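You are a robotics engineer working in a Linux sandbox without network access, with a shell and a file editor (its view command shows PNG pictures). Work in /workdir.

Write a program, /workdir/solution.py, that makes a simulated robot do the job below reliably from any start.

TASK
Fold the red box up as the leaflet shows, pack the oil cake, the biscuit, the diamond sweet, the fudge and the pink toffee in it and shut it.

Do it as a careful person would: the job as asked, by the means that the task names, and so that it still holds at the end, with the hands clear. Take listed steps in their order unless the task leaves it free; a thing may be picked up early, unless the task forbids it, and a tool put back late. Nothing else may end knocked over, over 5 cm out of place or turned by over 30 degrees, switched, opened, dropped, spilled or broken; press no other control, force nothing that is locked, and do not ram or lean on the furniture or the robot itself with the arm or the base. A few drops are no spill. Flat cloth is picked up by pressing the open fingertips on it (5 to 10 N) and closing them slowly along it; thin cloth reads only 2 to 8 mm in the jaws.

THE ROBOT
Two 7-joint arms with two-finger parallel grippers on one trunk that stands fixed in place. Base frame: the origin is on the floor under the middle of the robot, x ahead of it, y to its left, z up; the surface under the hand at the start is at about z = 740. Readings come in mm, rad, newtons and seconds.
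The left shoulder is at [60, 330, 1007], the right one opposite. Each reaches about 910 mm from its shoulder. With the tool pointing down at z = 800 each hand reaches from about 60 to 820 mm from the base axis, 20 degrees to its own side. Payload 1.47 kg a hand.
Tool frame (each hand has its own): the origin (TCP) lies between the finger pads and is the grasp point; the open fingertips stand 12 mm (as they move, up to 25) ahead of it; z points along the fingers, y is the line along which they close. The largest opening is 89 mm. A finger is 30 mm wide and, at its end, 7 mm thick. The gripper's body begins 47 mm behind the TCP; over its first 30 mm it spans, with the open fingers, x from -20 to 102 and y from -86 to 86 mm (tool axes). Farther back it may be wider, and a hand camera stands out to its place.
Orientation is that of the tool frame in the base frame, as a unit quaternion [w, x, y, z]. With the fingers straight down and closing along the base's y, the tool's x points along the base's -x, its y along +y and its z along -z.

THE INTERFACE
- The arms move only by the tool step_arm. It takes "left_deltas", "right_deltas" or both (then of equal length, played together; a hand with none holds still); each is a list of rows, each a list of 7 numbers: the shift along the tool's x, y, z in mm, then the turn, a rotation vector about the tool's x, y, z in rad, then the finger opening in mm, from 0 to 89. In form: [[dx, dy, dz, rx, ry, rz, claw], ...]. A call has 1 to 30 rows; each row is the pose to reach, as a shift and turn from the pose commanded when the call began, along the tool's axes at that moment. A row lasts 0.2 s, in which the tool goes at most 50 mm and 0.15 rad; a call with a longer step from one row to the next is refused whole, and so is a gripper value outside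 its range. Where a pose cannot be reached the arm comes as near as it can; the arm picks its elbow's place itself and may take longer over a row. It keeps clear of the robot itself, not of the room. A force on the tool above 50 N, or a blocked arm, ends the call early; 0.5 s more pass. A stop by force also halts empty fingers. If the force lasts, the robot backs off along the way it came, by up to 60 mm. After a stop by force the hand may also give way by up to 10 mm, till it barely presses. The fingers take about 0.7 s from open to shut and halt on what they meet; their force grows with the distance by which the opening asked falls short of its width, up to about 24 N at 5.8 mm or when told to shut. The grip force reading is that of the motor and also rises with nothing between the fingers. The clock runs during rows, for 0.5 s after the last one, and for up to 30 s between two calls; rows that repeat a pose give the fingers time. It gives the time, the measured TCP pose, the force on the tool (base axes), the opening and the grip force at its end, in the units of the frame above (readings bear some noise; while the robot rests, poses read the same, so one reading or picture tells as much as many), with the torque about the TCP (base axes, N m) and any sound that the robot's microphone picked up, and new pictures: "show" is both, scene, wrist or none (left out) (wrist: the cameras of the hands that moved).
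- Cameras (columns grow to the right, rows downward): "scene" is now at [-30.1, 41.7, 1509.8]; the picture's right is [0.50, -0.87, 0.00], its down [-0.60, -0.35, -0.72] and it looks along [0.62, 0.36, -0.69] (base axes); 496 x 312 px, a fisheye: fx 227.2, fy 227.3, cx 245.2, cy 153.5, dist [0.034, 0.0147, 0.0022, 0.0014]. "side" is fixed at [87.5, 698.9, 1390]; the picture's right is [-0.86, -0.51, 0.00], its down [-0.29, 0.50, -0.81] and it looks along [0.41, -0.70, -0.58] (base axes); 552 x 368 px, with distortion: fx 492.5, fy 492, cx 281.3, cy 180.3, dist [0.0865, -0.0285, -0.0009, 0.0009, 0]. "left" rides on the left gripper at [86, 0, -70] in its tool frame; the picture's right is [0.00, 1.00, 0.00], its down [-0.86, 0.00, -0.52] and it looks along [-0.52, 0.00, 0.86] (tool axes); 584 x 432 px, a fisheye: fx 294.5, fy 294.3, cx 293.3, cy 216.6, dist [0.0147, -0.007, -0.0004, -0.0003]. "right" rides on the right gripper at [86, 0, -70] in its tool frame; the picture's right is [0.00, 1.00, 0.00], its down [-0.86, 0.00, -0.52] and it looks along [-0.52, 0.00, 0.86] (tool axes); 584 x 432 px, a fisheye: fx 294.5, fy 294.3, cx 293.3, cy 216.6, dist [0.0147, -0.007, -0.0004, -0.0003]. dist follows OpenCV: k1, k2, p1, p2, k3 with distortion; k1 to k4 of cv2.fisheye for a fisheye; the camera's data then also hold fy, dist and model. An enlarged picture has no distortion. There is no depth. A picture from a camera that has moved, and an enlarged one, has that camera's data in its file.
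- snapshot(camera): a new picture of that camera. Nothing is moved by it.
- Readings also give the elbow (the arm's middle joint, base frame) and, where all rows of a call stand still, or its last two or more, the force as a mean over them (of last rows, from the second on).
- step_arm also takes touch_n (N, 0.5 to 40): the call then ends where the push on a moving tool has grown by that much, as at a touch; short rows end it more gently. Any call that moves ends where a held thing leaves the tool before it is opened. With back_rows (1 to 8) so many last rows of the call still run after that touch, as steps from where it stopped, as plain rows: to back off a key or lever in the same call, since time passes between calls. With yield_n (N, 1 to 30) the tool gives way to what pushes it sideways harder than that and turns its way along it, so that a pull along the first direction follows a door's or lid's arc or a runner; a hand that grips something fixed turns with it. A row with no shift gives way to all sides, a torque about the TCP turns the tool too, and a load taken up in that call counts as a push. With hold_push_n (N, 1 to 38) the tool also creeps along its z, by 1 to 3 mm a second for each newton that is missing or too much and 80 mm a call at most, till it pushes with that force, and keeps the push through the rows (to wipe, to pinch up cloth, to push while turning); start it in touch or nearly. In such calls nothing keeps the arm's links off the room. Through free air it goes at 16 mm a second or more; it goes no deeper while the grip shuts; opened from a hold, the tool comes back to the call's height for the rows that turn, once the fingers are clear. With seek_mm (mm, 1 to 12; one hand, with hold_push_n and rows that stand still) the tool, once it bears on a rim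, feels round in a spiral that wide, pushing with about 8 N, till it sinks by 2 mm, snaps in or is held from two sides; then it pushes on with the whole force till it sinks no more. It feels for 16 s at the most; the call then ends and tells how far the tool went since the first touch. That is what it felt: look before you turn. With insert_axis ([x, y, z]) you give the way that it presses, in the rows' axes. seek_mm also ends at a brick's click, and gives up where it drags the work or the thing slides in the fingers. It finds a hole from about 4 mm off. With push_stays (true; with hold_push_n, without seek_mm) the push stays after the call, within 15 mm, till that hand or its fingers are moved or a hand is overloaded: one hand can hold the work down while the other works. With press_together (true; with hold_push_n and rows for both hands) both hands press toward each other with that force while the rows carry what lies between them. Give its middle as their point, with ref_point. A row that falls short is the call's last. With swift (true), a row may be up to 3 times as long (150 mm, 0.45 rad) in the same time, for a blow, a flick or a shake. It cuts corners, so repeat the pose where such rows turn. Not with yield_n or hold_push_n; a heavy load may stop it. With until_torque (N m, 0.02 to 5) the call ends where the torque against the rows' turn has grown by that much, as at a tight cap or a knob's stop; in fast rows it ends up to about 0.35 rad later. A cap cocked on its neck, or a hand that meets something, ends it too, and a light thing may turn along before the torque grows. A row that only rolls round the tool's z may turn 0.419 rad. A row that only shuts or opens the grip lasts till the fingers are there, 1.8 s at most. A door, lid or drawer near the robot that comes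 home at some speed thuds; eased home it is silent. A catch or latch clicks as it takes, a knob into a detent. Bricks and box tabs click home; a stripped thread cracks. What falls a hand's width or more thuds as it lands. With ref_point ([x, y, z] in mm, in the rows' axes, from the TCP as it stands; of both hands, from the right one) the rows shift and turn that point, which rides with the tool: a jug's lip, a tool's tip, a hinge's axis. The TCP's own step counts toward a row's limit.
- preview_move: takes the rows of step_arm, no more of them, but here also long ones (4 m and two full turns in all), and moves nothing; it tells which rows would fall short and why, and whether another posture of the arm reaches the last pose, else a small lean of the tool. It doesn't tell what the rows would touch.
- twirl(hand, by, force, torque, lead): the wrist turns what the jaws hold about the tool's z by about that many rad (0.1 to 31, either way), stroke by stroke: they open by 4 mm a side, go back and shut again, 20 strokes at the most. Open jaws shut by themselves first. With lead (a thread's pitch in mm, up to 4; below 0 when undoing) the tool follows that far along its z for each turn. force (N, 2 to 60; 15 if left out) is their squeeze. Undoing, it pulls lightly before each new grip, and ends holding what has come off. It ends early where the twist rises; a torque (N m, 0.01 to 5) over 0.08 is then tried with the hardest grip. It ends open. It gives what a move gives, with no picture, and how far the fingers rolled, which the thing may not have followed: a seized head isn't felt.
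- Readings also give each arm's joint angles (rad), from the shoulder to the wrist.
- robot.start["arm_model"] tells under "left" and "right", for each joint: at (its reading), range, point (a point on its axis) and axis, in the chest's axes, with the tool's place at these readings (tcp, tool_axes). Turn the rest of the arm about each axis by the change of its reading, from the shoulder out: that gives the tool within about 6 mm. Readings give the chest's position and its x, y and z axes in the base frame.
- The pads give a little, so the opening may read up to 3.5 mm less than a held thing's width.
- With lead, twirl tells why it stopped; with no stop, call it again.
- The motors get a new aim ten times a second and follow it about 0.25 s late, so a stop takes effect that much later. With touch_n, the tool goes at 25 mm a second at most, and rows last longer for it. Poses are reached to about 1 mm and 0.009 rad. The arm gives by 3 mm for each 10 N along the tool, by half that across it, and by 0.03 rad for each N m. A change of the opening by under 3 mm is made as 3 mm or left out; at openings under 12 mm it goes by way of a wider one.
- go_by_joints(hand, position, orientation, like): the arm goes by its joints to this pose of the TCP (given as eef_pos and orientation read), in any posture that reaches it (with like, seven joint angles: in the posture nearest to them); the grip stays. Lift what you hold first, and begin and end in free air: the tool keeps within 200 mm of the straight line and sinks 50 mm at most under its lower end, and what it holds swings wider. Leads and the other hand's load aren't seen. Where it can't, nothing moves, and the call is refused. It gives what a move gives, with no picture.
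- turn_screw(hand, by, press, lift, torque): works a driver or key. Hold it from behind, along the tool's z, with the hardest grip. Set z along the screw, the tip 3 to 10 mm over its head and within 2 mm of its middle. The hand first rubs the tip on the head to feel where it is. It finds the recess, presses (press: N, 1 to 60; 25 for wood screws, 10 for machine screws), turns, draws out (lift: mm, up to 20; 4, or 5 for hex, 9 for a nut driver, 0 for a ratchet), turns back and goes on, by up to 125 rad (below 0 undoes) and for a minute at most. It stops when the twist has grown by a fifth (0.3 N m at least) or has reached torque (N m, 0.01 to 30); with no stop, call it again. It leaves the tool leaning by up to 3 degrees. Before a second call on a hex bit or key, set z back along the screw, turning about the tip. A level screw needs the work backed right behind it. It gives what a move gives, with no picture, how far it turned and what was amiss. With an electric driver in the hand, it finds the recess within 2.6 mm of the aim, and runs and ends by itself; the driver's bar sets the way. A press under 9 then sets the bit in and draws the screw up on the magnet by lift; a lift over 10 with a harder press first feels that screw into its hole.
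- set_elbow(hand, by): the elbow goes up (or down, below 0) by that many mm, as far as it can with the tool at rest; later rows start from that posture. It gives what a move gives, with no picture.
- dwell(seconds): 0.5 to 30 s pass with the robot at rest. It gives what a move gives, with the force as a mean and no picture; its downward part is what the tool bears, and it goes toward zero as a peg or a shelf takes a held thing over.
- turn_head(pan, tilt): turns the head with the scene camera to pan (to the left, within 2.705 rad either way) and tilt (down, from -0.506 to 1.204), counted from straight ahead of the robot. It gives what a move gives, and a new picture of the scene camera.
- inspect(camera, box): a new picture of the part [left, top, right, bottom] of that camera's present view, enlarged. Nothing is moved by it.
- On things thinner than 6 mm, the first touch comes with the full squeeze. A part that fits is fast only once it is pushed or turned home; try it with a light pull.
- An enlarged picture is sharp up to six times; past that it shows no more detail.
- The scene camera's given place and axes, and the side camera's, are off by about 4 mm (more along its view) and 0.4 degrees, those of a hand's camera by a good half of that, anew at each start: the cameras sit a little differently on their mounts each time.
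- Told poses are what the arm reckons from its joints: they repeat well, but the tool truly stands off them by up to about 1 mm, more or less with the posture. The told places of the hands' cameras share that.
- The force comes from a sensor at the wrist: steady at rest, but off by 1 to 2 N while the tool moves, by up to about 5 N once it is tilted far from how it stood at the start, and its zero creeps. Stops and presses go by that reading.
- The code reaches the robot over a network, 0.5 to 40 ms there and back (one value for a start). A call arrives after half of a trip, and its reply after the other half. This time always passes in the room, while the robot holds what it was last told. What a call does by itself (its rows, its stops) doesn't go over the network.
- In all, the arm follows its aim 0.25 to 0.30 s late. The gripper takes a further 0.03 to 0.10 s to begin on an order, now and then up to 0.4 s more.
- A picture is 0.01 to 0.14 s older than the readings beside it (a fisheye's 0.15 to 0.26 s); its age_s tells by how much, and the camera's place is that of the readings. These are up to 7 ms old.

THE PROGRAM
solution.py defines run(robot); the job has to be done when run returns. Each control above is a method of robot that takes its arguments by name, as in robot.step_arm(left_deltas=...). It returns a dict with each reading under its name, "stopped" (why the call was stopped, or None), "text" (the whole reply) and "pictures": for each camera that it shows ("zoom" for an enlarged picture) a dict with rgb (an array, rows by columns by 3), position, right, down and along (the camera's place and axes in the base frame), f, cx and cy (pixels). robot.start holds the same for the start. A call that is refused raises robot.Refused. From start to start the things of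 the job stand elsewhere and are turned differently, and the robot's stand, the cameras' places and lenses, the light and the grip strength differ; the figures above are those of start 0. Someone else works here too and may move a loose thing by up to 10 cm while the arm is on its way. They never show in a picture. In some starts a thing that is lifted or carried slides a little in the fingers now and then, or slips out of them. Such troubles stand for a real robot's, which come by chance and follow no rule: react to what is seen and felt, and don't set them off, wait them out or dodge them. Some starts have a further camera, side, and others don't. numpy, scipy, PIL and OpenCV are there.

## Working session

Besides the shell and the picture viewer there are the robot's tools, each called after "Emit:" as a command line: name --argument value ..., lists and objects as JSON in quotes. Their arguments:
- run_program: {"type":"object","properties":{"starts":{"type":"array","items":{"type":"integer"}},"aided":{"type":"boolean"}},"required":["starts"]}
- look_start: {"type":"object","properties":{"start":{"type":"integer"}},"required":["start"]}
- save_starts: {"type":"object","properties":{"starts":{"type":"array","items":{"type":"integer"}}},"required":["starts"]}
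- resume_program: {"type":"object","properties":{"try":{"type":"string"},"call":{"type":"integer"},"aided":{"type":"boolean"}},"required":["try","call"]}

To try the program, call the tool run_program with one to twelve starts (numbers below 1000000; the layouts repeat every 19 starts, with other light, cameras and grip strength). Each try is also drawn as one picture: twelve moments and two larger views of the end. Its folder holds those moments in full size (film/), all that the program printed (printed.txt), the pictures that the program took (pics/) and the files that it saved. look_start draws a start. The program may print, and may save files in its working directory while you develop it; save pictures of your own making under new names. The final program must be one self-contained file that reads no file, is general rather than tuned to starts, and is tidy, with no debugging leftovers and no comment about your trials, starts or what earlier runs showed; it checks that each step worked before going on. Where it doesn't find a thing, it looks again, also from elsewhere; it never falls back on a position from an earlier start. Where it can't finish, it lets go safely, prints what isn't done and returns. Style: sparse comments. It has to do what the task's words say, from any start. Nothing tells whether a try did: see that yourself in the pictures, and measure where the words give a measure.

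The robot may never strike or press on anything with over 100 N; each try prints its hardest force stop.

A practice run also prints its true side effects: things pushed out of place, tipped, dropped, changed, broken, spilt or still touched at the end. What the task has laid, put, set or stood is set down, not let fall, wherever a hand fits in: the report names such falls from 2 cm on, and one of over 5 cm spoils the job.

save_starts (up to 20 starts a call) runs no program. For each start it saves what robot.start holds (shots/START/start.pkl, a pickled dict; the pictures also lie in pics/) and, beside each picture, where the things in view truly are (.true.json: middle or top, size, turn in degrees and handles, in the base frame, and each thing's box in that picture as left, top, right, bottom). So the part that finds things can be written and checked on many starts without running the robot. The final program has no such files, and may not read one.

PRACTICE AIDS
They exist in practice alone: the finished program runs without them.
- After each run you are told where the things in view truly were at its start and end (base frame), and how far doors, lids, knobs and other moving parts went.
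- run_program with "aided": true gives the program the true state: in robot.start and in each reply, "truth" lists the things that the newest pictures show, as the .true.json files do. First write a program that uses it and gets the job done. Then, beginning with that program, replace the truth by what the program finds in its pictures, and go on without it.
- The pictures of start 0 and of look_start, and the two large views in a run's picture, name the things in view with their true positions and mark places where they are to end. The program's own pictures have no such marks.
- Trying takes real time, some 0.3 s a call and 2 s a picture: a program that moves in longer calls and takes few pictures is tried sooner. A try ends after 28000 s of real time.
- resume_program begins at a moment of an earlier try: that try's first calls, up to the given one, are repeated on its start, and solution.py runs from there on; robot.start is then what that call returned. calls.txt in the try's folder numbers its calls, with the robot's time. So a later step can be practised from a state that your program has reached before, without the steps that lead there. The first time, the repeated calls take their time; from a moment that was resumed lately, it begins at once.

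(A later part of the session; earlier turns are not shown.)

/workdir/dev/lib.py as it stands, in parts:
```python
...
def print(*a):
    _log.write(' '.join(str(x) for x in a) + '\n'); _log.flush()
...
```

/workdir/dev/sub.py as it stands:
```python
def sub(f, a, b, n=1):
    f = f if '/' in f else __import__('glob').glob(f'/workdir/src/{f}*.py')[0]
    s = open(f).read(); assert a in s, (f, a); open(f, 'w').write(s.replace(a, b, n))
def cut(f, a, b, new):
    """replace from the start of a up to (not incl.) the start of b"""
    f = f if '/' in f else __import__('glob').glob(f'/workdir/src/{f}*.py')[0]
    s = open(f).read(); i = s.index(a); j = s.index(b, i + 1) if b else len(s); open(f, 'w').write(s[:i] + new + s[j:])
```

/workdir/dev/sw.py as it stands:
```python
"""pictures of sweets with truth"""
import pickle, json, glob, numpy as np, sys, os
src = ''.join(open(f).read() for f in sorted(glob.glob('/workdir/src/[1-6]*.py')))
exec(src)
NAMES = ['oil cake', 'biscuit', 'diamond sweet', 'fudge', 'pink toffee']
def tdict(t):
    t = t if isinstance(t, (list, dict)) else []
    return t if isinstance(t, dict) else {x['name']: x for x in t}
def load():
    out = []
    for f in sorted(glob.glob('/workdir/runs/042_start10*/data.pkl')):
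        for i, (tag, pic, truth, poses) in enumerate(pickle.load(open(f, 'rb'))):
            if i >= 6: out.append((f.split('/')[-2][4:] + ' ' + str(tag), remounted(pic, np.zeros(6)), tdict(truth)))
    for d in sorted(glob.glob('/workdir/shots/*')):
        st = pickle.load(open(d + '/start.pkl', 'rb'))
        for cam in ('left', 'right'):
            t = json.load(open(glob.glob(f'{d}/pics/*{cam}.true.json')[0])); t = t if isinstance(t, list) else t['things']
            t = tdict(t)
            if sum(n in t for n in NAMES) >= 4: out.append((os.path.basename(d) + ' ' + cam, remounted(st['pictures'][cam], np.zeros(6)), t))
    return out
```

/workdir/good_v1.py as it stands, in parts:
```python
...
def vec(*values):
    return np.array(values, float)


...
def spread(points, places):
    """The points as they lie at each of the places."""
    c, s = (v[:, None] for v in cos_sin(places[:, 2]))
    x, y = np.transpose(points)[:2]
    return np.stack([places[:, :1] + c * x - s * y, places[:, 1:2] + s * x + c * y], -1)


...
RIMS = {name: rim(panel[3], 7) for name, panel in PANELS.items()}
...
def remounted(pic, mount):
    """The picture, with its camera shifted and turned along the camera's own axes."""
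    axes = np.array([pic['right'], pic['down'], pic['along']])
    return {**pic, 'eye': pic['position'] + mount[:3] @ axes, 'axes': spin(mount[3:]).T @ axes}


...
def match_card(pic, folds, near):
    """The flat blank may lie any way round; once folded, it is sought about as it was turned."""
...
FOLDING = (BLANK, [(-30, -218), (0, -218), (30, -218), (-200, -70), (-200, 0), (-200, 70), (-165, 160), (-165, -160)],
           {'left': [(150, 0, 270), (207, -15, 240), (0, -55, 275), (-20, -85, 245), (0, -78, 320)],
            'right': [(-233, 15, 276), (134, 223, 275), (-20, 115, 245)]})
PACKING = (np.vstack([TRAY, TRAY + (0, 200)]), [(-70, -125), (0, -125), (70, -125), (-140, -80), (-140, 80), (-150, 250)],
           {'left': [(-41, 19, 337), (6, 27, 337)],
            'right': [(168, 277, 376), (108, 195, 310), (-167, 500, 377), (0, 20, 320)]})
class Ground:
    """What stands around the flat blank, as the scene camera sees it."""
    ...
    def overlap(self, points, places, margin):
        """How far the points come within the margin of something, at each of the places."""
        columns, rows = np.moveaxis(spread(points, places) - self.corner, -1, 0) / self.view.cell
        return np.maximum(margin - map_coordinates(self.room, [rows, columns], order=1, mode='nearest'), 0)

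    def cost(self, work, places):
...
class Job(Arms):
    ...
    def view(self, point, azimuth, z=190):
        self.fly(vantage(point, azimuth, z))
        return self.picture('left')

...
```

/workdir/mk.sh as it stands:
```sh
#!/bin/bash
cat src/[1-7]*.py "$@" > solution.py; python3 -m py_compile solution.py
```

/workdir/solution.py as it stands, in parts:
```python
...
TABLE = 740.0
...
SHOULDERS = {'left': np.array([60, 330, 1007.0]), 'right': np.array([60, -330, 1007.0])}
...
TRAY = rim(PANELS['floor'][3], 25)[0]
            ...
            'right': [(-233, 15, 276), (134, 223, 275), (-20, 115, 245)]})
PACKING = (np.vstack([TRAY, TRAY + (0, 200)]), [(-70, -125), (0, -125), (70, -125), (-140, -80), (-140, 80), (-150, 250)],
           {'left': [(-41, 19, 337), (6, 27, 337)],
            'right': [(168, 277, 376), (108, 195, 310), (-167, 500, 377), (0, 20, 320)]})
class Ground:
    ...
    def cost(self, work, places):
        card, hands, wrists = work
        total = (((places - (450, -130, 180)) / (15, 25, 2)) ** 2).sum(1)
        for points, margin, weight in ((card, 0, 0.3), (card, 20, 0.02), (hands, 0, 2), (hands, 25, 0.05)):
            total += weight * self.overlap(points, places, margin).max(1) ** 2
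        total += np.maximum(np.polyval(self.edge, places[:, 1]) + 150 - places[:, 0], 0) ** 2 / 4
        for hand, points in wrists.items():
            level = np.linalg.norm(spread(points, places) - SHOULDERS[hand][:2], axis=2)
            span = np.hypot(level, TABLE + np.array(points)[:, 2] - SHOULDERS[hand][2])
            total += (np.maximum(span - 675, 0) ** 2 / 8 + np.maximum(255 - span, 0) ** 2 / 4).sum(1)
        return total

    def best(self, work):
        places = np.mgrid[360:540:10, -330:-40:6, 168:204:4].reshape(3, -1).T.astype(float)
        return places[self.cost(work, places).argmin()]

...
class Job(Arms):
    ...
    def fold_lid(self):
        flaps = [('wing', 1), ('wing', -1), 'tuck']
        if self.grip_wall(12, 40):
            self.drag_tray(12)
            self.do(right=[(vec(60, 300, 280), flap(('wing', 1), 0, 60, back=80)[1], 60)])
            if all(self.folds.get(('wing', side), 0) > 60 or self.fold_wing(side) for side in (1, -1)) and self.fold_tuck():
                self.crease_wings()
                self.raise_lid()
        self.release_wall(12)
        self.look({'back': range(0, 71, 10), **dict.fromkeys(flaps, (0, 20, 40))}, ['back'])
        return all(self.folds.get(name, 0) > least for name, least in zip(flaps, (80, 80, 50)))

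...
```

View /tmp/a.png

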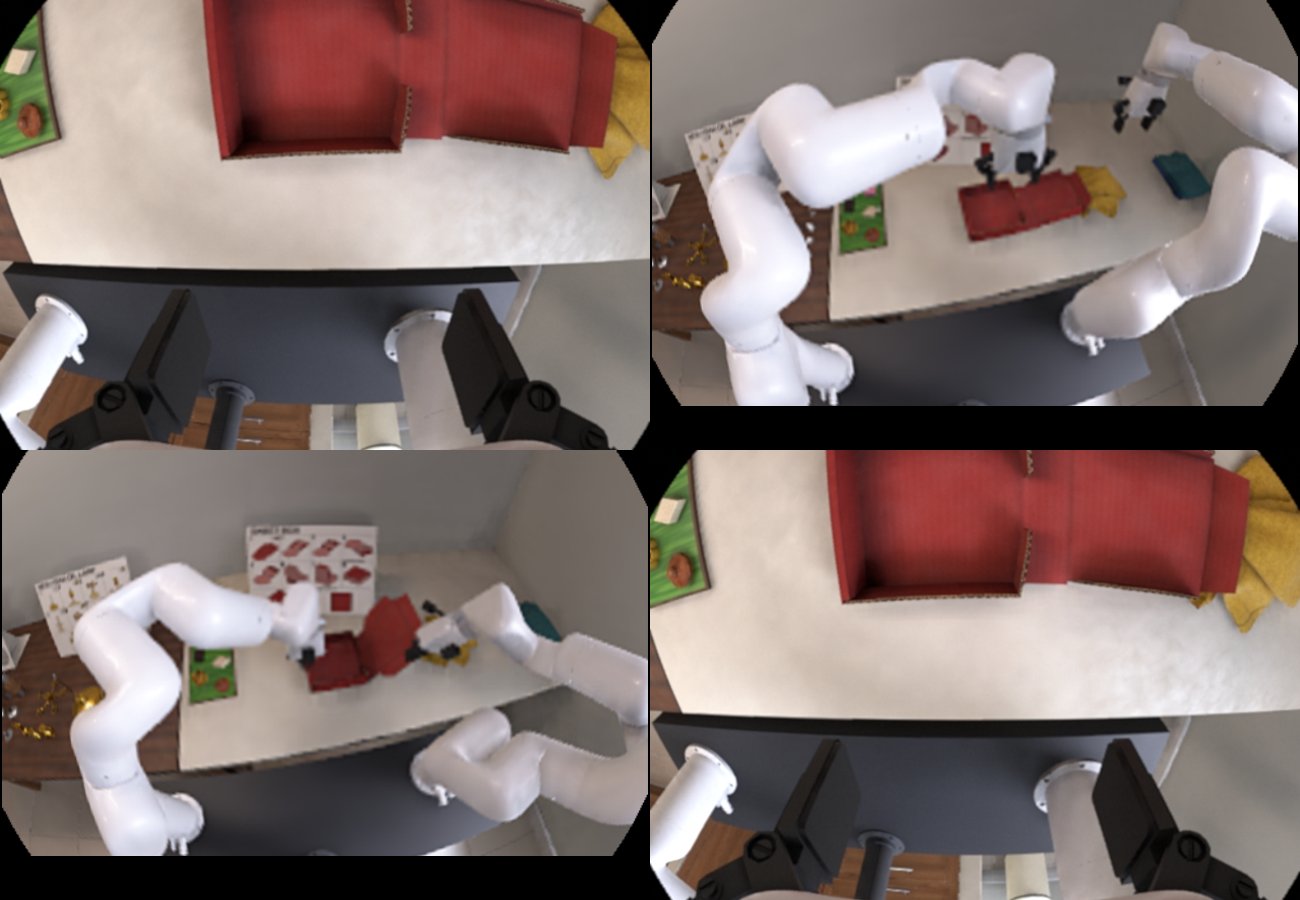

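```bash
cd /workdir; cat dev/lay.py | head -50; python3 - <<'E'
import glob,re,numpy as np
rows=[]
for f in sorted(glob.glob('runs/0[67]*_start*/log.txt')):
    t=open(f).read().split('\n')
    run=f.split('/')[1]; st=int(run.split('start')[1])
    place=None; odd=[]; 
    for l in t:
        m=re.search(r'== look .*?-> None \[\s*([-\d.]+)\s+([-\d.]+)\s+([-\d.]+)\s*\]',l)
        if m: last=[float(v) for v in m.groups()]
        if 'swing<fold_side' in l or ('fold_side<' in l and place is None):
            if place is None: place=last
        m=re.search(r'short by ([\d.]+) mm',l)
        if m and 'other arm' in l: odd.append((l.split()[2].split('<')[0],float(m.group(1))))
    if place and int(run[:3])>=66:
        a=np.radians(place[2]); c,s=np.cos(a),np.sin(a)
        w=np.array([place[0]+c*207+s*15,place[1]+s*207-c*15]); d=np.linalg.norm(w-(60,-330))
        rows.append((round(d),run,st%19,place,odd[:5]))
for r in sorted(rows)[:30]: print(*r)
E
```

```text
import numpy as np
from scipy.optimize import minimize
def R(a): a = np.radians(a); return np.array([[np.cos(a), -np.sin(a)], [np.sin(a), np.cos(a)]])
circ = lambda r: r * np.array([(np.cos(t), np.sin(t)) for t in np.arange(16) * np.pi / 8]) / np.cos(np.pi / 32)
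rect = lambda x, y: np.array([(x, y), (-x, y), (-x, -y), (x, -y)], float)
SH = [circ(23.5), circ(24.5), np.array([(29, 0), (0, 19), (-29, 0), (0, -19)]) @ R(33.2).T, rect(22, 15), rect(17, 17)]
W = [53, 56, 39, 37, 41]
def sep(A, B):
    best = -1e9
    for P, Q in ((A, B), (B, A)):
        e = np.roll(P, -1, 0) - P; n = np.c_[e[:, 1], -e[:, 0]]; n /= np.linalg.norm(n, axis=1, keepdims=True)
        best = max(best, ((Q @ n.T).min(0) - (P * n).sum(1)).max())
    return best
def cl(x):
    x = x[:15].reshape(5, 3); out = []; P = []
    for i, (u, v, a) in enumerate(x):
        S = SH[i] @ R(a).T + (u, v); Fi = rect(15, W[i] / 2 + 10) @ R(a).T + (u, v); K = rect(15, W[i] / 2 + 17) @ R(a).T + (u, v)
        for Q in P: out += [sep(S, Q), sep(Fi, Q)]
        P.append(S)
        out += [79 - np.abs(K[:, 0]).max(), K[:, 1].min() + 73, 76 - K[:, 1].max(), 72 - np.abs(S[:, 0]).max(), S[:, 1].min() + 65, 69 - S[:, 1].max()]
    return np.array(out)
rng = np.random.default_rng(0); res = []
import time; t0 = time.time()
while time.time() - t0 < 240:
    x = np.r_[np.c_[rng.uniform(-45, 45, (5, 2)), rng.uniform(170, 265, 5)].ravel(), 0]
    r = minimize(lambda x: -x[15], x, jac=lambda x: -np.eye(16)[15], method='SLSQP', bounds=[(-60, 60), (-60, 60), (170, 265)] * 5 + [(-30, 20)], constraints={'type': 'ineq', 'fun': lambda x: cl(x) - x[15]}, options=dict(maxiter=60))
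    res.append((cl(r.x).min(), r.x[:15].round().reshape(5, 3).tolist()))
for r in sorted(res)[::-1][:8]: print(round(r[0], 1), r[1])
print(len(res))
187 074_start311 7 [441.6, -284.1, 178.9] [('arc', 4.0), ('arc', 14.0), ('fold_side', 16.0), ('fold_side', 21.0), ('let_go', 17.0)]
193 069_start197 7 [447.0, -276.3, 179.9] [('fold_side', 5.0)]
195 071_start235 7 [445.8, -267.6, 180.0] [('fold_side', 4.0)]
195 072_start235 7 [446.5, -268.0, 180.2] [('fold_side', 5.0)]
195 072_start254 7 [446.4, -268.5, 180.1] [('fold_side', 8.0)]
201 068_start12 12 [441.0, -219.8, 186.6] [('arc', 4.0), ('arc', 15.0)]
215 070_start192 2 [464.0, -227.7, 188.3] [('arc', 5.0), ('arc', 18.0), ('arc', 18.0), ('lift_side', 8.0)]
216 069_start192 2 [463.4, -228.1, 187.6] []
218 070_start207 17 [455.3, -225.7, 182.4] [('arc', 3.0), ('arc', 13.0)]
219 071_start232 4 [432.6, -186.7, 184.1] [('arc', 5.0), ('arc', 15.0)]
220 070_start202 12 [445.5, -203.7, 183.5] [('arc', 3.0), ('arc', 11.0)]
221 072_start256 9 [454.1, -203.6, 186.2] [('arc', 5.0), ('arc', 15.0)]
222 071_start230 2 [472.8, -238.3, 186.5] [('arc', 6.0), ('arc', 15.0)]
223 069_start194 4 [455.3, -230.9, 178.9] [('arc', 4.0), ('arc', 16.0), ('arc', 16.0)]
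224 068_start9 9 [456.9, -205.5, 185.4] [('arc', 4.0), ('arc', 14.0)]
225 068_start2 2 [475.5, -232.3, 187.3] [('arc', 4.0), ('arc', 14.0)]
225 070_start205 15 [445.3, -211.2, 179.3] [('arc', 3.0), ('arc', 16.0), ('arc', 16.0)]
226 069_start199 9 [462.3, -204.5, 187.4] [('arc', 4.0), ('arc', 17.0), ('arc', 17.0), ('lift_side', 6.0)]
226 072_start249 2 [478.2, -240.7, 186.4] []
229 070_start218 9 [461.2, -197.2, 187.2] [('arc', 4.0), ('arc', 16.0), ('arc', 16.0), ('lift_side', 7.0)]
230 070_start208 18 [440.3, -171.8, 186.0] [('arc', 4.0), ('arc', 13.0)]
231 069_start196 6 [432.0, -161.9, 185.6] [('arc', 4.0), ('arc', 12.0)]
237 071_start231 3 [439.1, -178.3, 181.1] []
240 069_start193 3 [441.4, -177.0, 180.8] [('arc', 5.0), ('arc', 12.0)]
241 068_start18 18 [460.4, -172.3, 187.8] []
243 071_start234 6 [443.1, -169.3, 182.1] [('arc', 3.0), ('arc', 13.0)]
244 072_start265 18 [459.6, -169.5, 187.0] []
247 068_start15 15 [463.0, -212.9, 175.6] []
251 070_start206 16 [450.0, -155.2, 184.8] []
262 069_start198 8 [456.8, -149.6, 183.9] []
```

```bash
cd /workdir; cat dev/pic.py | head -30; grep -ln "Ground(" dev/*.py; ls runs/073_start311/pics | head -14; cat runs/073_start311/pics/005_scene.json | head -c 700; grep -n "def match_card" -A22 src/2_vision.py; grep -n "class TopView" -A24 src/2_vision.py
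```

```text
"""python3 dev/pic.py RUN n1 n2 ... : snapshots with the model drawn in -> v/a.png"""
import sys; sys.path.insert(0, '/workdir/dev')
from sw import *
D = {e['n']: e for e in pickle.load(open(f'/workdir/runs/{sys.argv[1]}/data.pkl', 'rb'))}
ims = []
for n in map(int, sys.argv[2:]):
    e = D[n]; pic = remounted(e['pic'], e['mounts'][e['cam']]); im = np.ascontiguousarray(pic['rgb']).copy()
    for name, (pts, _) in RIMS.items():
        for u, v in project(pic, placed(folded(name, lifted(pts, 3), e['folds']), e['place'])): cv2.circle(im, (int(u), int(v)), 0, (0, 255, 255), -1)
    ims.append(cv2.copyMakeBorder(im, 0, 432 - im.shape[0], 0, 584 - im.shape[1], 0))
cv2.imwrite('/workdir/v/a.png', np.hstack(ims)[..., ::-1])
000_left.json
000_left.png
000_right.json
000_right.png
000_scene.json
000_scene.png
000_side.json
000_side.png
004_scene.json
004_scene.png
005_scene.json
005_scene.png
010_right.json
010_right.png
{"position": [-30.0, -14.6, 1495.4], "right": [-0.1984, -0.9801, 0.0], "down": [-0.7968, 0.1613, -0.5823], "along": [0.5708, -0.1155, -0.813], "f": 227.2, "cx": 245.2, "cy": 153.5, "fy": 227.3, "dist": [0.034, 0.0147, 0.0022, 0.0014], "model": "fisheye", "age_s": 0.199}65:def match_card(pic, folds, near):
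66-    """The flat blank may lie any way round; once folded, it is sought about as it was turned."""
67-    view, place = TopView(pic, near, 600, 5), vec(*near[:2], near[2] if folds else 200)
68-    for turn in (45 if folds else 180, 9):
69-        yaws = place[2] + np.arange(-turn, turn + 1, 3)
70-        place, score = view.match(card_votes(view.rgb), card_shapes(folds), place, 350, yaws)
71-    return place if score > 0.3 else None
72-
73-
74-def card_mask(pic, place, folds):
75-    mask = np.zeros(pic['rgb'].shape[:2], np.float32)
76-    for name, (points, _) in RIMS.items():
77-        for face in (0, 3):
78-            pixels = project(pic, placed(folded(name, lifted(points, face), folds), place))
79-            cv2.fillPoly(mask, [np.int32(pixels * 8)], 1, shift=3)
80-    return mask
81-
82-
83-def guess_folds(pics, place, folds, options):
84-    """Of the angles that each fold may have, the one that explains the red best; the expected one in doubt."""
85-    votes, folds = [card_votes(pic['rgb']) for pic in pics], dict(folds)
86-
87-    def agreement(trial):
22:class TopView:
23-    """A picture as it falls on a level plane; rows run along y, columns along x."""
24-
25-    def __init__(self, pic, middle, half, cell, height=0):
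26-        self.eye, self.cell, self.height = pic['eye'], cell, height
27-        steps = np.arange(-half, half + cell, cell, float)
28-        self.cells = np.stack(np.meshgrid(steps + middle[0], steps + middle[1]), -1)
29-        self.rgb = sample(pic['rgb'], project(pic, np.insert(self.cells, 2, TABLE + height, 2)))
30-
31-    def cover(self, shapes, place, corner=None, size=None):
32-        """Mask of the cells that convex shapes at this place hide."""
33-        mask = np.zeros(size or self.cells.shape[:2], np.float32)
34-        corner = self.cells[0, 0] if corner is None else corner
35-        for shape in shapes:
36-            rays = placed(shape, place) - self.eye
37-            flat = self.eye[:2] + rays[:, :2] * (TABLE + self.height - self.eye[2]) / rays[:, 2:]
38-            cv2.fillConvexPoly(mask, cv2.convexHull(np.int32((flat - corner) / self.cell * 8)), 1, shift=3)
39-        return mask
40-
41-    def match(self, votes, shapes, near, radius, yaws, halo=0):
42-        """The place at which the shapes cover the best votes, and their mean vote there less that of a halo."""
43-        half = round(radius / self.cell)
44-        votes = np.pad(np.float32(votes), half, 'edge' if halo else 'constant')
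45-        best = (None, -np.inf)
46-        for yaw in yaws:
```

```bash
cd /workdir; cat > dev/grounds.py <<'E'
import sys, glob, json, pickle, importlib.util, numpy as np
from PIL import Image
def load(path):
    s = importlib.util.spec_from_file_location('m', path); m = importlib.util.module_from_spec(s); s.loader.exec_module(m); return m
def scenes():
    for d in sorted(glob.glob('runs/069_*') + glob.glob('runs/07[013]_*')):
        fs = sorted(glob.glob(d + '/pics/*_scene.json'))
        if len(fs) < 3: continue
        j = json.load(open(fs[2])); j['rgb'] = np.array(Image.open(fs[2][:-5] + '.png').convert('RGB'))
        yield d[5:], int(d.split('start')[1]) % 19, j
if __name__ == '__main__':
    m = load('good_v1.py'); out = []
    for name, lay, j in scenes():
        pic = m.remounted(j, np.zeros(6)); place = m.match_card(pic, {}, m.vec(480, -150, 180))
        out.append((lay, name, pic, place))
    pickle.dump(sorted(out, key=lambda e: e[:2]), open('/tmp/scenes.pkl', 'wb')); print(len(out))
E
time python3 dev/grounds.py
cat > /tmp/g1.py <<'E'
import sys; sys.path.insert(0,'dev')
from grounds import *
import cv2
m=load('good_v1.py'); np.set_printoptions(suppress=True,precision=0)
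S=pickle.load(open('/tmp/scenes.pkl','rb'))
places=np.mgrid[360:540:10, -330:-40:6, 168:204:4].reshape(3, -1).T.astype(float)
ims={}
for lay,name,pic,place in S:
    g=m.Ground(pic,place)
    c=g.cost(m.FOLDING,places); d=np.linalg.norm(m.spread([(207,-15)],places)[:,0]-(60,-330),axis=1)
    c2=c+np.maximum(215-d,0)**2/2
    i,k=c.argmin(),c2.argmin()
    p=g.cost(m.PACKING,places); P2=(np.vstack([m.TRAY,m.TRAY+(0,200),m.RIMS['tuck'][0]]),)+m.PACKING[1:]; p2=g.cost(P2,places)
    a,b=p.argmin(),p2.argmin()
    room=lambda pts,pl: (100-g.overlap(pts,pl[None],100).max()).round()
    print(lay,name,'F',places[i],round(c[i]),round(d[i]),'->',places[k],round(c[k]),round(d[k]),room(m.BLANK,places[k]),room(m.FOLDING[1],places[k]),'| P',places[a],round(p[a]),room(P2[0],places[a]),'->',places[b],round(p[b]),room(P2[0],places[b]),room(P2[1],places[b]))
    if lay in (0,7) and lay not in ims:
        im=np.uint8(g.view.rgb).copy(); im[g.room<0]=im[g.room<0]//2+np.uint8([0,0,120]); im=cv2.resize(im,None,fx=4,fy=4)
        for pts,pl,col in ((m.BLANK,places[k],(255,255,0)),(m.FOLDING[1],places[k],(255,255,255)),(P2[0],places[b],(0,255,255)),(P2[1],places[b],(0,255,0))):
            for u,v in (m.spread(pts,pl[None])[0]-g.corner)/5*4+2: cv2.circle(im,(int(u),int(v)),1+(len(pts)<12),col,-1)
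        ims[lay]=im[100:900,150:750]
cv2.imwrite('/tmp/a.png',np.hstack(list(ims.values()))[...,::-1])
E
time python3 /tmp/g1.py
```

```text
44
0 069_start190 F [410. -42. 188.] 59 309 -> [410. -42. 188.] 59 309 19.0 4.0 | P [ 430. -126.  184.] 7 -30.0 -> [440. -84. 184.] 9 16.0 20.0
0 070_start190 F [410. -42. 188.] 59 309 -> [410. -42. 188.] 59 309 19.0 4.0 | P [ 430. -126.  184.] 7 -30.0 -> [440. -84. 184.] 9 16.0 20.0
0 071_start228 F [430. -72. 184.] 31 305 -> [430. -72. 184.] 31 305 42.0 6.0 | P [ 450. -132.  180.] 0 -19.0 -> [ 460. -102.  180.] 2 16.0 24.0
0 073_start304 F [410. -54. 188.] 52 298 -> [410. -54. 188.] 52 298 21.0 7.0 | P [ 440. -144.  180.] 3 -33.0 -> [440. -96. 184.] 6 14.0 24.0
1 069_start191 F [ 450. -132.  180.] 0 281 -> [ 450. -132.  180.] 0 281 26.0 34.0 | P [ 450. -132.  180.] 0 26.0 -> [ 450. -132.  180.] 0 26.0 100.0
1 070_start191 F [ 450. -132.  180.] 0 281 -> [ 450. -132.  180.] 0 281 26.0 35.0 | P [ 450. -132.  180.] 0 26.0 -> [ 450. -132.  180.] 0 26.0 100.0
1 071_start229 F [ 450. -126.  180.] 0 285 -> [ 450. -126.  180.] 0 285 22.0 23.0 | P [ 450. -132.  180.] 0 16.0 -> [ 450. -126.  180.] 0 22.0 100.0
1 073_start305 F [ 450. -132.  180.] 0 281 -> [ 450. -132.  180.] 0 281 21.0 34.0 | P [ 450. -132.  180.] 0 21.0 -> [ 450. -132.  180.] 0 21.0 100.0
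2 069_start192 F [ 440. -240.  180.] 21 202 -> [ 460. -240.  180.] 24 220 14.0 17.0 | P [ 450. -162.  180.] 2 66.0 -> [ 450. -162.  180.] 2 66.0 24.0
2 070_start192 F [ 440. -240.  180.] 21 202 -> [ 460. -240.  180.] 24 220 14.0 17.0 | P [ 450. -162.  180.] 2 66.0 -> [ 450. -162.  180.] 2 66.0 24.0
2 071_start230 F [ 440. -240.  180.] 21 202 -> [ 450. -234.  180.] 22 214 20.0 15.0 | P [ 450. -162.  180.] 2 66.0 -> [ 450. -162.  180.] 2 66.0 23.0
2 073_start306 F [ 440. -240.  180.] 20 202 -> [ 450. -234.  180.] 22 214 25.0 15.0 | P [ 450. -162.  180.] 2 66.0 -> [ 450. -162.  180.] 2 66.0 27.0
3 069_start193 F [ 440. -174.  180.] 4 243 -> [ 440. -174.  180.] 4 243 14.0 28.0 | P [ 440. -144.  180.] 1 58.0 -> [ 440. -144.  180.] 1 58.0 27.0
3 071_start231 F [ 440. -174.  180.] 4 243 -> [ 440. -174.  180.] 4 243 18.0 24.0 | P [ 450. -144.  180.] 0 61.0 -> [ 450. -144.  180.] 0 61.0 24.0
3 073_start307 F [ 440. -180.  180.] 5 239 -> [ 440. -180.  180.] 5 239 18.0 22.0 | P [ 440. -144.  180.] 1 56.0 -> [ 440. -144.  180.] 1 56.0 29.0
4 069_start194 F [ 420. -186.  184.] 13 210 -> [ 420. -180.  184.] 14 214 10.0 24.0 | P [ 450. -138.  180.] 0 72.0 -> [ 450. -138.  180.] 0 72.0 28.0
4 071_start232 F [ 440. -192.  184.] 13 221 -> [ 440. -192.  184.] 13 221 12.0 20.0 | P [ 450. -144.  180.] 0 68.0 -> [ 450. -144.  180.] 0 68.0 24.0
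4 073_start308 F [ 430. -186.  184.] 11 217 -> [ 430. -186.  184.] 11 217 17.0 25.0 | P [ 450. -132.  180.] 0 70.0 -> [ 450. -132.  180.] 0 70.0 27.0
5 069_start195 F [ 450. -126.  180.] 0 285 -> [ 450. -126.  180.] 0 285 18.0 30.0 | P [ 450. -132.  180.] 0 11.0 -> [ 450. -126.  180.] 0 18.0 90.0
5 070_start214 F [ 450. -132.  180.] 0 281 -> [ 450. -132.  180.] 0 281 21.0 35.0 | P [ 450. -132.  180.] 0 21.0 -> [ 450. -132.  180.] 0 21.0 95.0
5 071_start233 F [ 450. -132.  180.] 0 281 -> [ 450. -132.  180.] 0 281 26.0 30.0 | P [ 450. -132.  180.] 0 26.0 -> [ 450. -132.  180.] 0 26.0 90.0
5 073_start309 F [ 450. -132.  180.] 1 281 -> [ 450. -132.  180.] 1 281 26.0 20.0 | P [ 450. -132.  180.] 0 26.0 -> [ 450. -132.  180.] 0 26.0 80.0
6 069_start196 F [ 430. -156.  184.] 7 238 -> [ 430. -156.  184.] 7 238 40.0 24.0 | P [ 450. -132.  180.] 0 66.0 -> [ 450. -132.  180.] 0 66.0 60.0
6 071_start234 F [ 440. -168.  180.] 3 248 -> [ 440. -168.  180.] 3 248 30.0 25.0 | P [ 450. -132.  180.] 0 66.0 -> [ 450. -132.  180.] 0 66.0 75.0
6 073_start310 F [ 440. -168.  180.] 5 248 -> [ 440. -168.  180.] 5 248 26.0 20.0 | P [ 450. -132.  180.] 0 61.0 -> [ 450. -132.  180.] 0 61.0 70.0
7 069_start197 F [ 450. -276.  180.] 37 196 -> [ 470. -270.  180.] 48 216 44.0 12.0 | P [ 440. -180.  180.] 11 58.0 -> [ 440. -180.  180.] 11 58.0 16.0
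7 071_start235 F [ 450. -276.  180.] 34 196 -> [ 460. -270.  176.] 40 214 42.0 18.0 | P [ 440. -174.  180.] 11 58.0 -> [ 440. -174.  180.] 11 58.0 20.0
7 073_start311 F [ 450. -276.  180.] 37 196 -> [ 460. -270.  176.] 45 214 36.0 13.0 | P [ 440. -180.  180.] 8 58.0 -> [ 440. -180.  180.] 8 58.0 21.0
8 069_start198 F [ 450. -144.  180.] 0 272 -> [ 450. -144.  180.] 0 272 26.0 24.0 | P [ 450. -132.  180.] 0 100.0 -> [ 450. -132.  180.] 0 100.0 65.0
8 073_start312 F [ 450. -156.  180.] 1 263 -> [ 450. -156.  180.] 1 263 30.0 26.0 | P [ 450. -132.  180.] 0 100.0 -> [ 450. -132.  180.] 0 100.0 60.0
9 069_start199 F [ 450. -192.  180.] 6 239 -> [ 450. -192.  180.] 6 239 51.0 24.0 | P [ 450. -132.  180.] 0 97.0 -> [ 450. -132.  180.] 0 97.0 57.0
9 070_start218 F [ 450. -192.  180.] 6 239 -> [ 450. -192.  180.] 6 239 50.0 24.0 | P [ 450. -132.  180.] 0 88.0 -> [ 450. -132.  180.] 0 88.0 51.0
9 073_start313 F [ 450. -192.  180.] 6 239 -> [ 450. -192.  180.] 6 239 46.0 24.0 | P [ 450. -132.  180.] 0 84.0 -> [ 450. -132.  180.] 0 84.0 45.0
10 070_start200 F [ 450. -132.  180.] 0 281 -> [ 450. -132.  180.] 0 281 61.0 32.0 | P [ 450. -132.  180.] 0 71.0 -> [ 450. -132.  180.] 0 71.0 97.0
10 073_start314 F [ 450. -138.  180.] 0 276 -> [ 450. -138.  180.] 0 276 44.0 28.0 | P [ 450. -132.  180.] 0 71.0 -> [ 450. -132.  180.] 0 71.0 77.0
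11 069_start201 F [450. -84. 180.] 3 319 -> [450. -84. 180.] 3 319 20.0 36.0 | P [ 450. -126.  180.] 0 -27.0 -> [460. -84. 180.] 4 20.0 100.0
11 073_start315 F [450. -90. 180.] 3 314 -> [450. -90. 180.] 3 314 19.0 45.0 | P [ 450. -132.  180.] 0 -27.0 -> [460. -90. 180.] 3 19.0 100.0
12 070_start202 F [ 440. -204.  180.] 10 223 -> [ 440. -204.  180.] 10 223 30.0 21.0 | P [ 450. -144.  180.] 0 68.0 -> [ 450. -144.  180.] 0 68.0 26.0
13 070_start203 F [ 450. -120.  180.] 0 290 -> [ 450. -120.  180.] 0 290 19.0 27.0 | P [ 450. -132.  180.] 0 6.0 -> [ 450. -120.  180.] 0 19.0 98.0
14 069_start204 F [ 450. -144.  180.] 0 272 -> [ 450. -144.  180.] 0 272 57.0 26.0 | P [ 450. -132.  180.] 0 76.0 -> [ 450. -132.  180.] 0 76.0 100.0
15 070_start205 F [ 440. -210.  180.] 17 219 -> [ 440. -210.  180.] 17 219 9.0 17.0 | P [ 450. -132.  180.] 0 75.0 -> [ 450. -132.  180.] 0 75.0 32.0
16 070_start206 F [ 450. -156.  180.] 1 263 -> [ 450. -156.  180.] 1 263 47.0 23.0 | P [ 450. -132.  180.] 0 100.0 -> [ 450. -132.  180.] 0 100.0 81.0
17 070_start207 F [ 450. -228.  180.] 17 217 -> [ 450. -228.  180.] 17 217 26.0 20.0 | P [ 450. -138.  180.] 0 67.0 -> [ 450. -138.  180.] 0 67.0 24.0
18 070_start208 F [ 440. -174.  180.] 4 243 -> [ 440. -174.  180.] 4 243 30.0 26.0 | P [ 450. -132.  180.] 0 71.0 -> [ 450. -132.  180.] 0 71.0 47.0
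real	0m10.603s
user	0m10.249s
sys	0m0.303s

real	0m17.247s
user	0m16.443s
sys	0m0.891s
```

View /tmp/a.png

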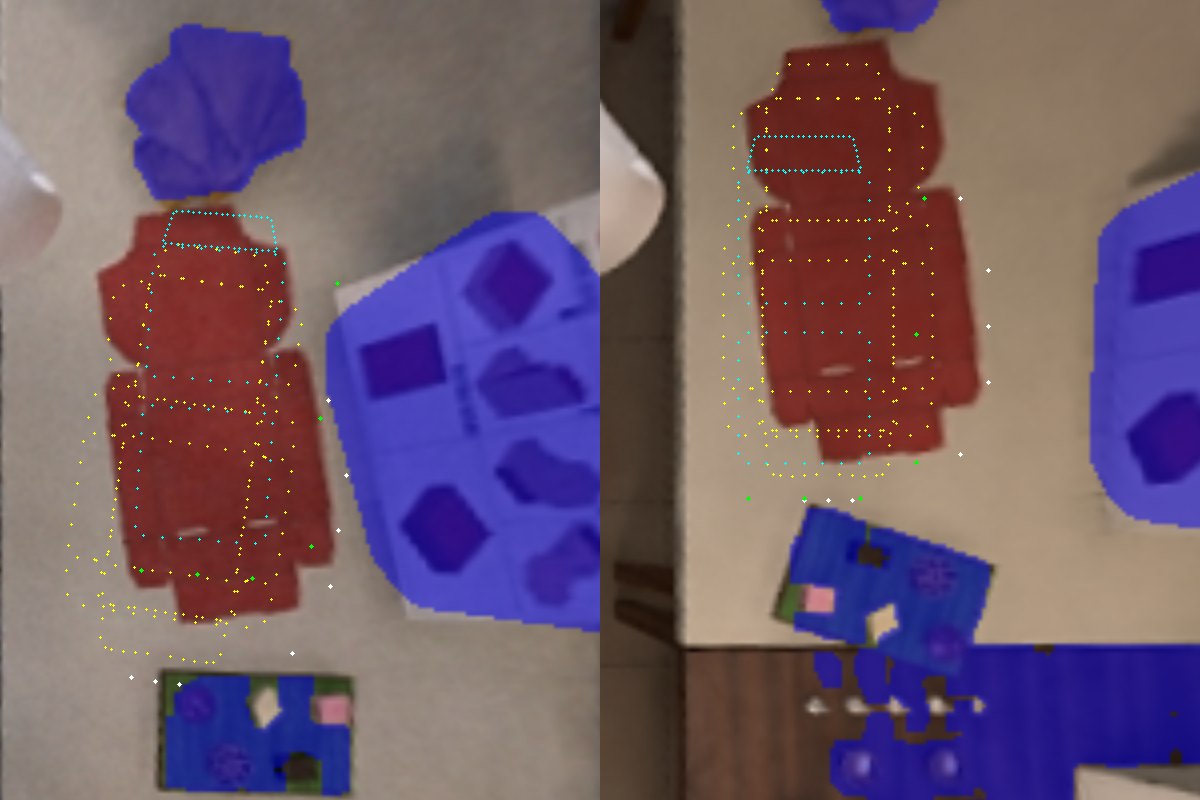

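```bash
cd /workdir; python3 - <<'E'
import sys; sys.path.insert(0,'dev')
from sub import *
sub('3', """PACKING = (np.vstack([TRAY, TRAY + (0, 200)]), [(-70, -125), (0, -125), (70, -125), (-140, -80), (-140, 80), (-150, 250)],
""", """PACKING = (np.vstack([TRAY, TRAY + (0, 200), RIMS['tuck'][0]]),
           [(-70, -125), (0, -125), (70, -125), (-140, -80), (-140, 80), (-150, 250)],
""")
sub('3', """            level = np.linalg.norm(spread(points, places) - SHOULDERS[hand][:2], axis=2)
            span = np.hypot(level, TABLE + np.array(points)[:, 2] - SHOULDERS[hand][2])
            total += (np.maximum(span - 675, 0) ** 2 / 8 + np.maximum(255 - span, 0) ** 2 / 4).sum(1)
""", """            for arm, shoulder in SHOULDERS.items():
                level = np.linalg.norm(spread(points, places) - shoulder[:2], axis=2)
                span = np.hypot(level, TABLE + np.array(points)[:, 2] - shoulder[2])
                least, most = (255, 675) if arm == hand else (217, np.inf)
                total += (np.maximum(span - most, 0) ** 2 / 8 + np.maximum(least - span, 0) ** 2 / 4).sum(1)
""")
sub('6', """        return all(self.folds.get(name, 0) > least for name, least in zip(flaps, (80, 80, 50)))""",
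"""        return all(self.folds.get(name, 0) > least for name, least in zip([*flaps, 'back'], (80, 80, 50, 25)))""")
E
./mk.sh; cat > /tmp/g2.py <<'E'
import sys; sys.path.insert(0,'dev')
from grounds import *
m=load('solution.py'); o=load('good_v1.py'); np.set_printoptions(suppress=True,precision=0)
S=pickle.load(open('/tmp/scenes.pkl','rb'))
for lay,name,pic,place in S:
    g=m.Ground(pic,place); h=o.Ground(pic,place)
    a,b,c,d=h.best(o.FOLDING),g.best(m.FOLDING),h.best(o.PACKING),g.best(m.PACKING)
    if (a!=b).any() or (c!=d).any():
        places=np.mgrid[360:540:3, -330:-40:3, 168:204:2].reshape(3, -1).T.astype(float) if lay in (7,2) else b[None]
        k=g.cost(m.FOLDING,places); ok=places[k<g.cost(m.FOLDING,b[None])+20]
        print(lay,name,a,b,'|',c,d, len(ok), ok.min(0), ok.max(0), np.linalg.norm(m.spread([(207,-15)],ok)[:,0]-(60,-330),axis=1).min().round())
E
python3 /tmp/g2.py
```

```text
0 069_start190 [410. -42. 188.] [410. -42. 188.] | [ 430. -126.  184.] [440. -84. 184.] 1 [410. -42. 188.] [410. -42. 188.] 309.0
0 070_start190 [410. -42. 188.] [410. -42. 188.] | [ 430. -126.  184.] [440. -84. 184.] 1 [410. -42. 188.] [410. -42. 188.] 309.0
0 071_start228 [430. -72. 184.] [430. -72. 184.] | [ 450. -132.  180.] [ 460. -102.  180.] 1 [430. -72. 184.] [430. -72. 184.] 305.0
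0 073_start304 [410. -54. 188.] [410. -54. 188.] | [ 440. -144.  180.] [440. -96. 184.] 1 [410. -54. 188.] [410. -54. 188.] 298.0
1 071_start229 [ 450. -126.  180.] [ 450. -126.  180.] | [ 450. -132.  180.] [ 450. -126.  180.] 1 [ 450. -126.  180.] [ 450. -126.  180.] 285.0
2 069_start192 [ 440. -240.  180.] [ 460. -240.  180.] | [ 450. -162.  180.] [ 450. -162.  180.] 954 [ 432. -261.  172.] [ 489. -222.  188.] 206.0
2 070_start192 [ 440. -240.  180.] [ 460. -240.  180.] | [ 450. -162.  180.] [ 450. -162.  180.] 953 [ 432. -261.  172.] [ 489. -222.  188.] 206.0
2 071_start230 [ 440. -240.  180.] [ 450. -234.  180.] | [ 450. -162.  180.] [ 450. -162.  180.] 997 [ 432. -261.  172.] [ 495. -222.  188.] 206.0
2 073_start306 [ 440. -240.  180.] [ 450. -234.  180.] | [ 450. -162.  180.] [ 450. -162.  180.] 1138 [ 432. -264.  172.] [ 498. -213.  188.] 206.0
4 069_start194 [ 420. -186.  184.] [ 420. -180.  184.] | [ 450. -138.  180.] [ 450. -138.  180.] 1 [ 420. -180.  184.] [ 420. -180.  184.] 214.0
5 069_start195 [ 450. -126.  180.] [ 450. -126.  180.] | [ 450. -132.  180.] [ 450. -126.  180.] 1 [ 450. -126.  180.] [ 450. -126.  180.] 285.0
7 069_start197 [ 450. -276.  180.] [ 470. -270.  180.] | [ 440. -180.  180.] [ 440. -180.  180.] 308 [ 444. -279.  170.] [ 486. -261.  188.] 205.0
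7 071_start235 [ 450. -276.  180.] [ 460. -270.  176.] | [ 440. -174.  180.] [ 440. -174.  180.] 361 [ 444. -276.  172.] [ 486. -255.  188.] 206.0
7 073_start311 [ 450. -276.  180.] [ 460. -270.  176.] | [ 440. -180.  180.] [ 440. -180.  180.] 282 [ 444. -279.  172.] [ 483. -261.  186.] 205.0
11 069_start201 [450. -84. 180.] [450. -84. 180.] | [ 450. -126.  180.] [460. -84. 180.] 1 [450. -84. 180.] [450. -84. 180.] 319.0
11 073_start315 [450. -90. 180.] [450. -90. 180.] | [ 450. -132.  180.] [460. -90. 180.] 1 [450. -90. 180.] [450. -90. 180.] 314.0
13 070_start203 [ 450. -120.  180.] [ 450. -120.  180.] | [ 450. -132.  180.] [ 450. -120.  180.] 1 [ 450. -120.  180.] [ 450. -120.  180.] 290.0
```

```bash
cd /workdir; ./mk.sh; cp solution.py cand_v2.py; diff good_v1.py cand_v2.py; python3 dev/mock.py 0 2>&1 | tail -3
```

```text
415c415,416
< PACKING = (np.vstack([TRAY, TRAY + (0, 200)]), [(-70, -125), (0, -125), (70, -125), (-140, -80), (-140, 80), (-150, 250)],
---
> PACKING = (np.vstack([TRAY, TRAY + (0, 200), RIMS['tuck'][0]]),
>            [(-70, -125), (0, -125), (70, -125), (-140, -80), (-140, 80), (-150, 250)],
473,475c474,478
<             level = np.linalg.norm(spread(points, places) - SHOULDERS[hand][:2], axis=2)
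<             span = np.hypot(level, TABLE + np.array(points)[:, 2] - SHOULDERS[hand][2])
<             total += (np.maximum(span - 675, 0) ** 2 / 8 + np.maximum(255 - span, 0) ** 2 / 4).sum(1)
---
>             for arm, shoulder in SHOULDERS.items():
>                 level = np.linalg.norm(spread(points, places) - shoulder[:2], axis=2)
>                 span = np.hypot(level, TABLE + np.array(points)[:, 2] - shoulder[2])
>                 least, most = (255, 675) if arm == hand else (217, np.inf)
>                 total += (np.maximum(span - most, 0) ** 2 / 8 + np.maximum(least - span, 0) ** 2 / 4).sum(1)
1242c1245
<         return all(self.folds.get(name, 0) > least for name, least in zip(flaps, (80, 80, 50)))
---
>         return all(self.folds.get(name, 0) > least for name, least in zip([*flaps, 'back'], (80, 80, 50, 25)))
real 8
Gave up: could not pack the oil cake. Not done: pack the oil cake, pack the biscuit, pack the diamond sweet, pack the fudge, pack the pink toffee, shut the box
0 645 {}
```

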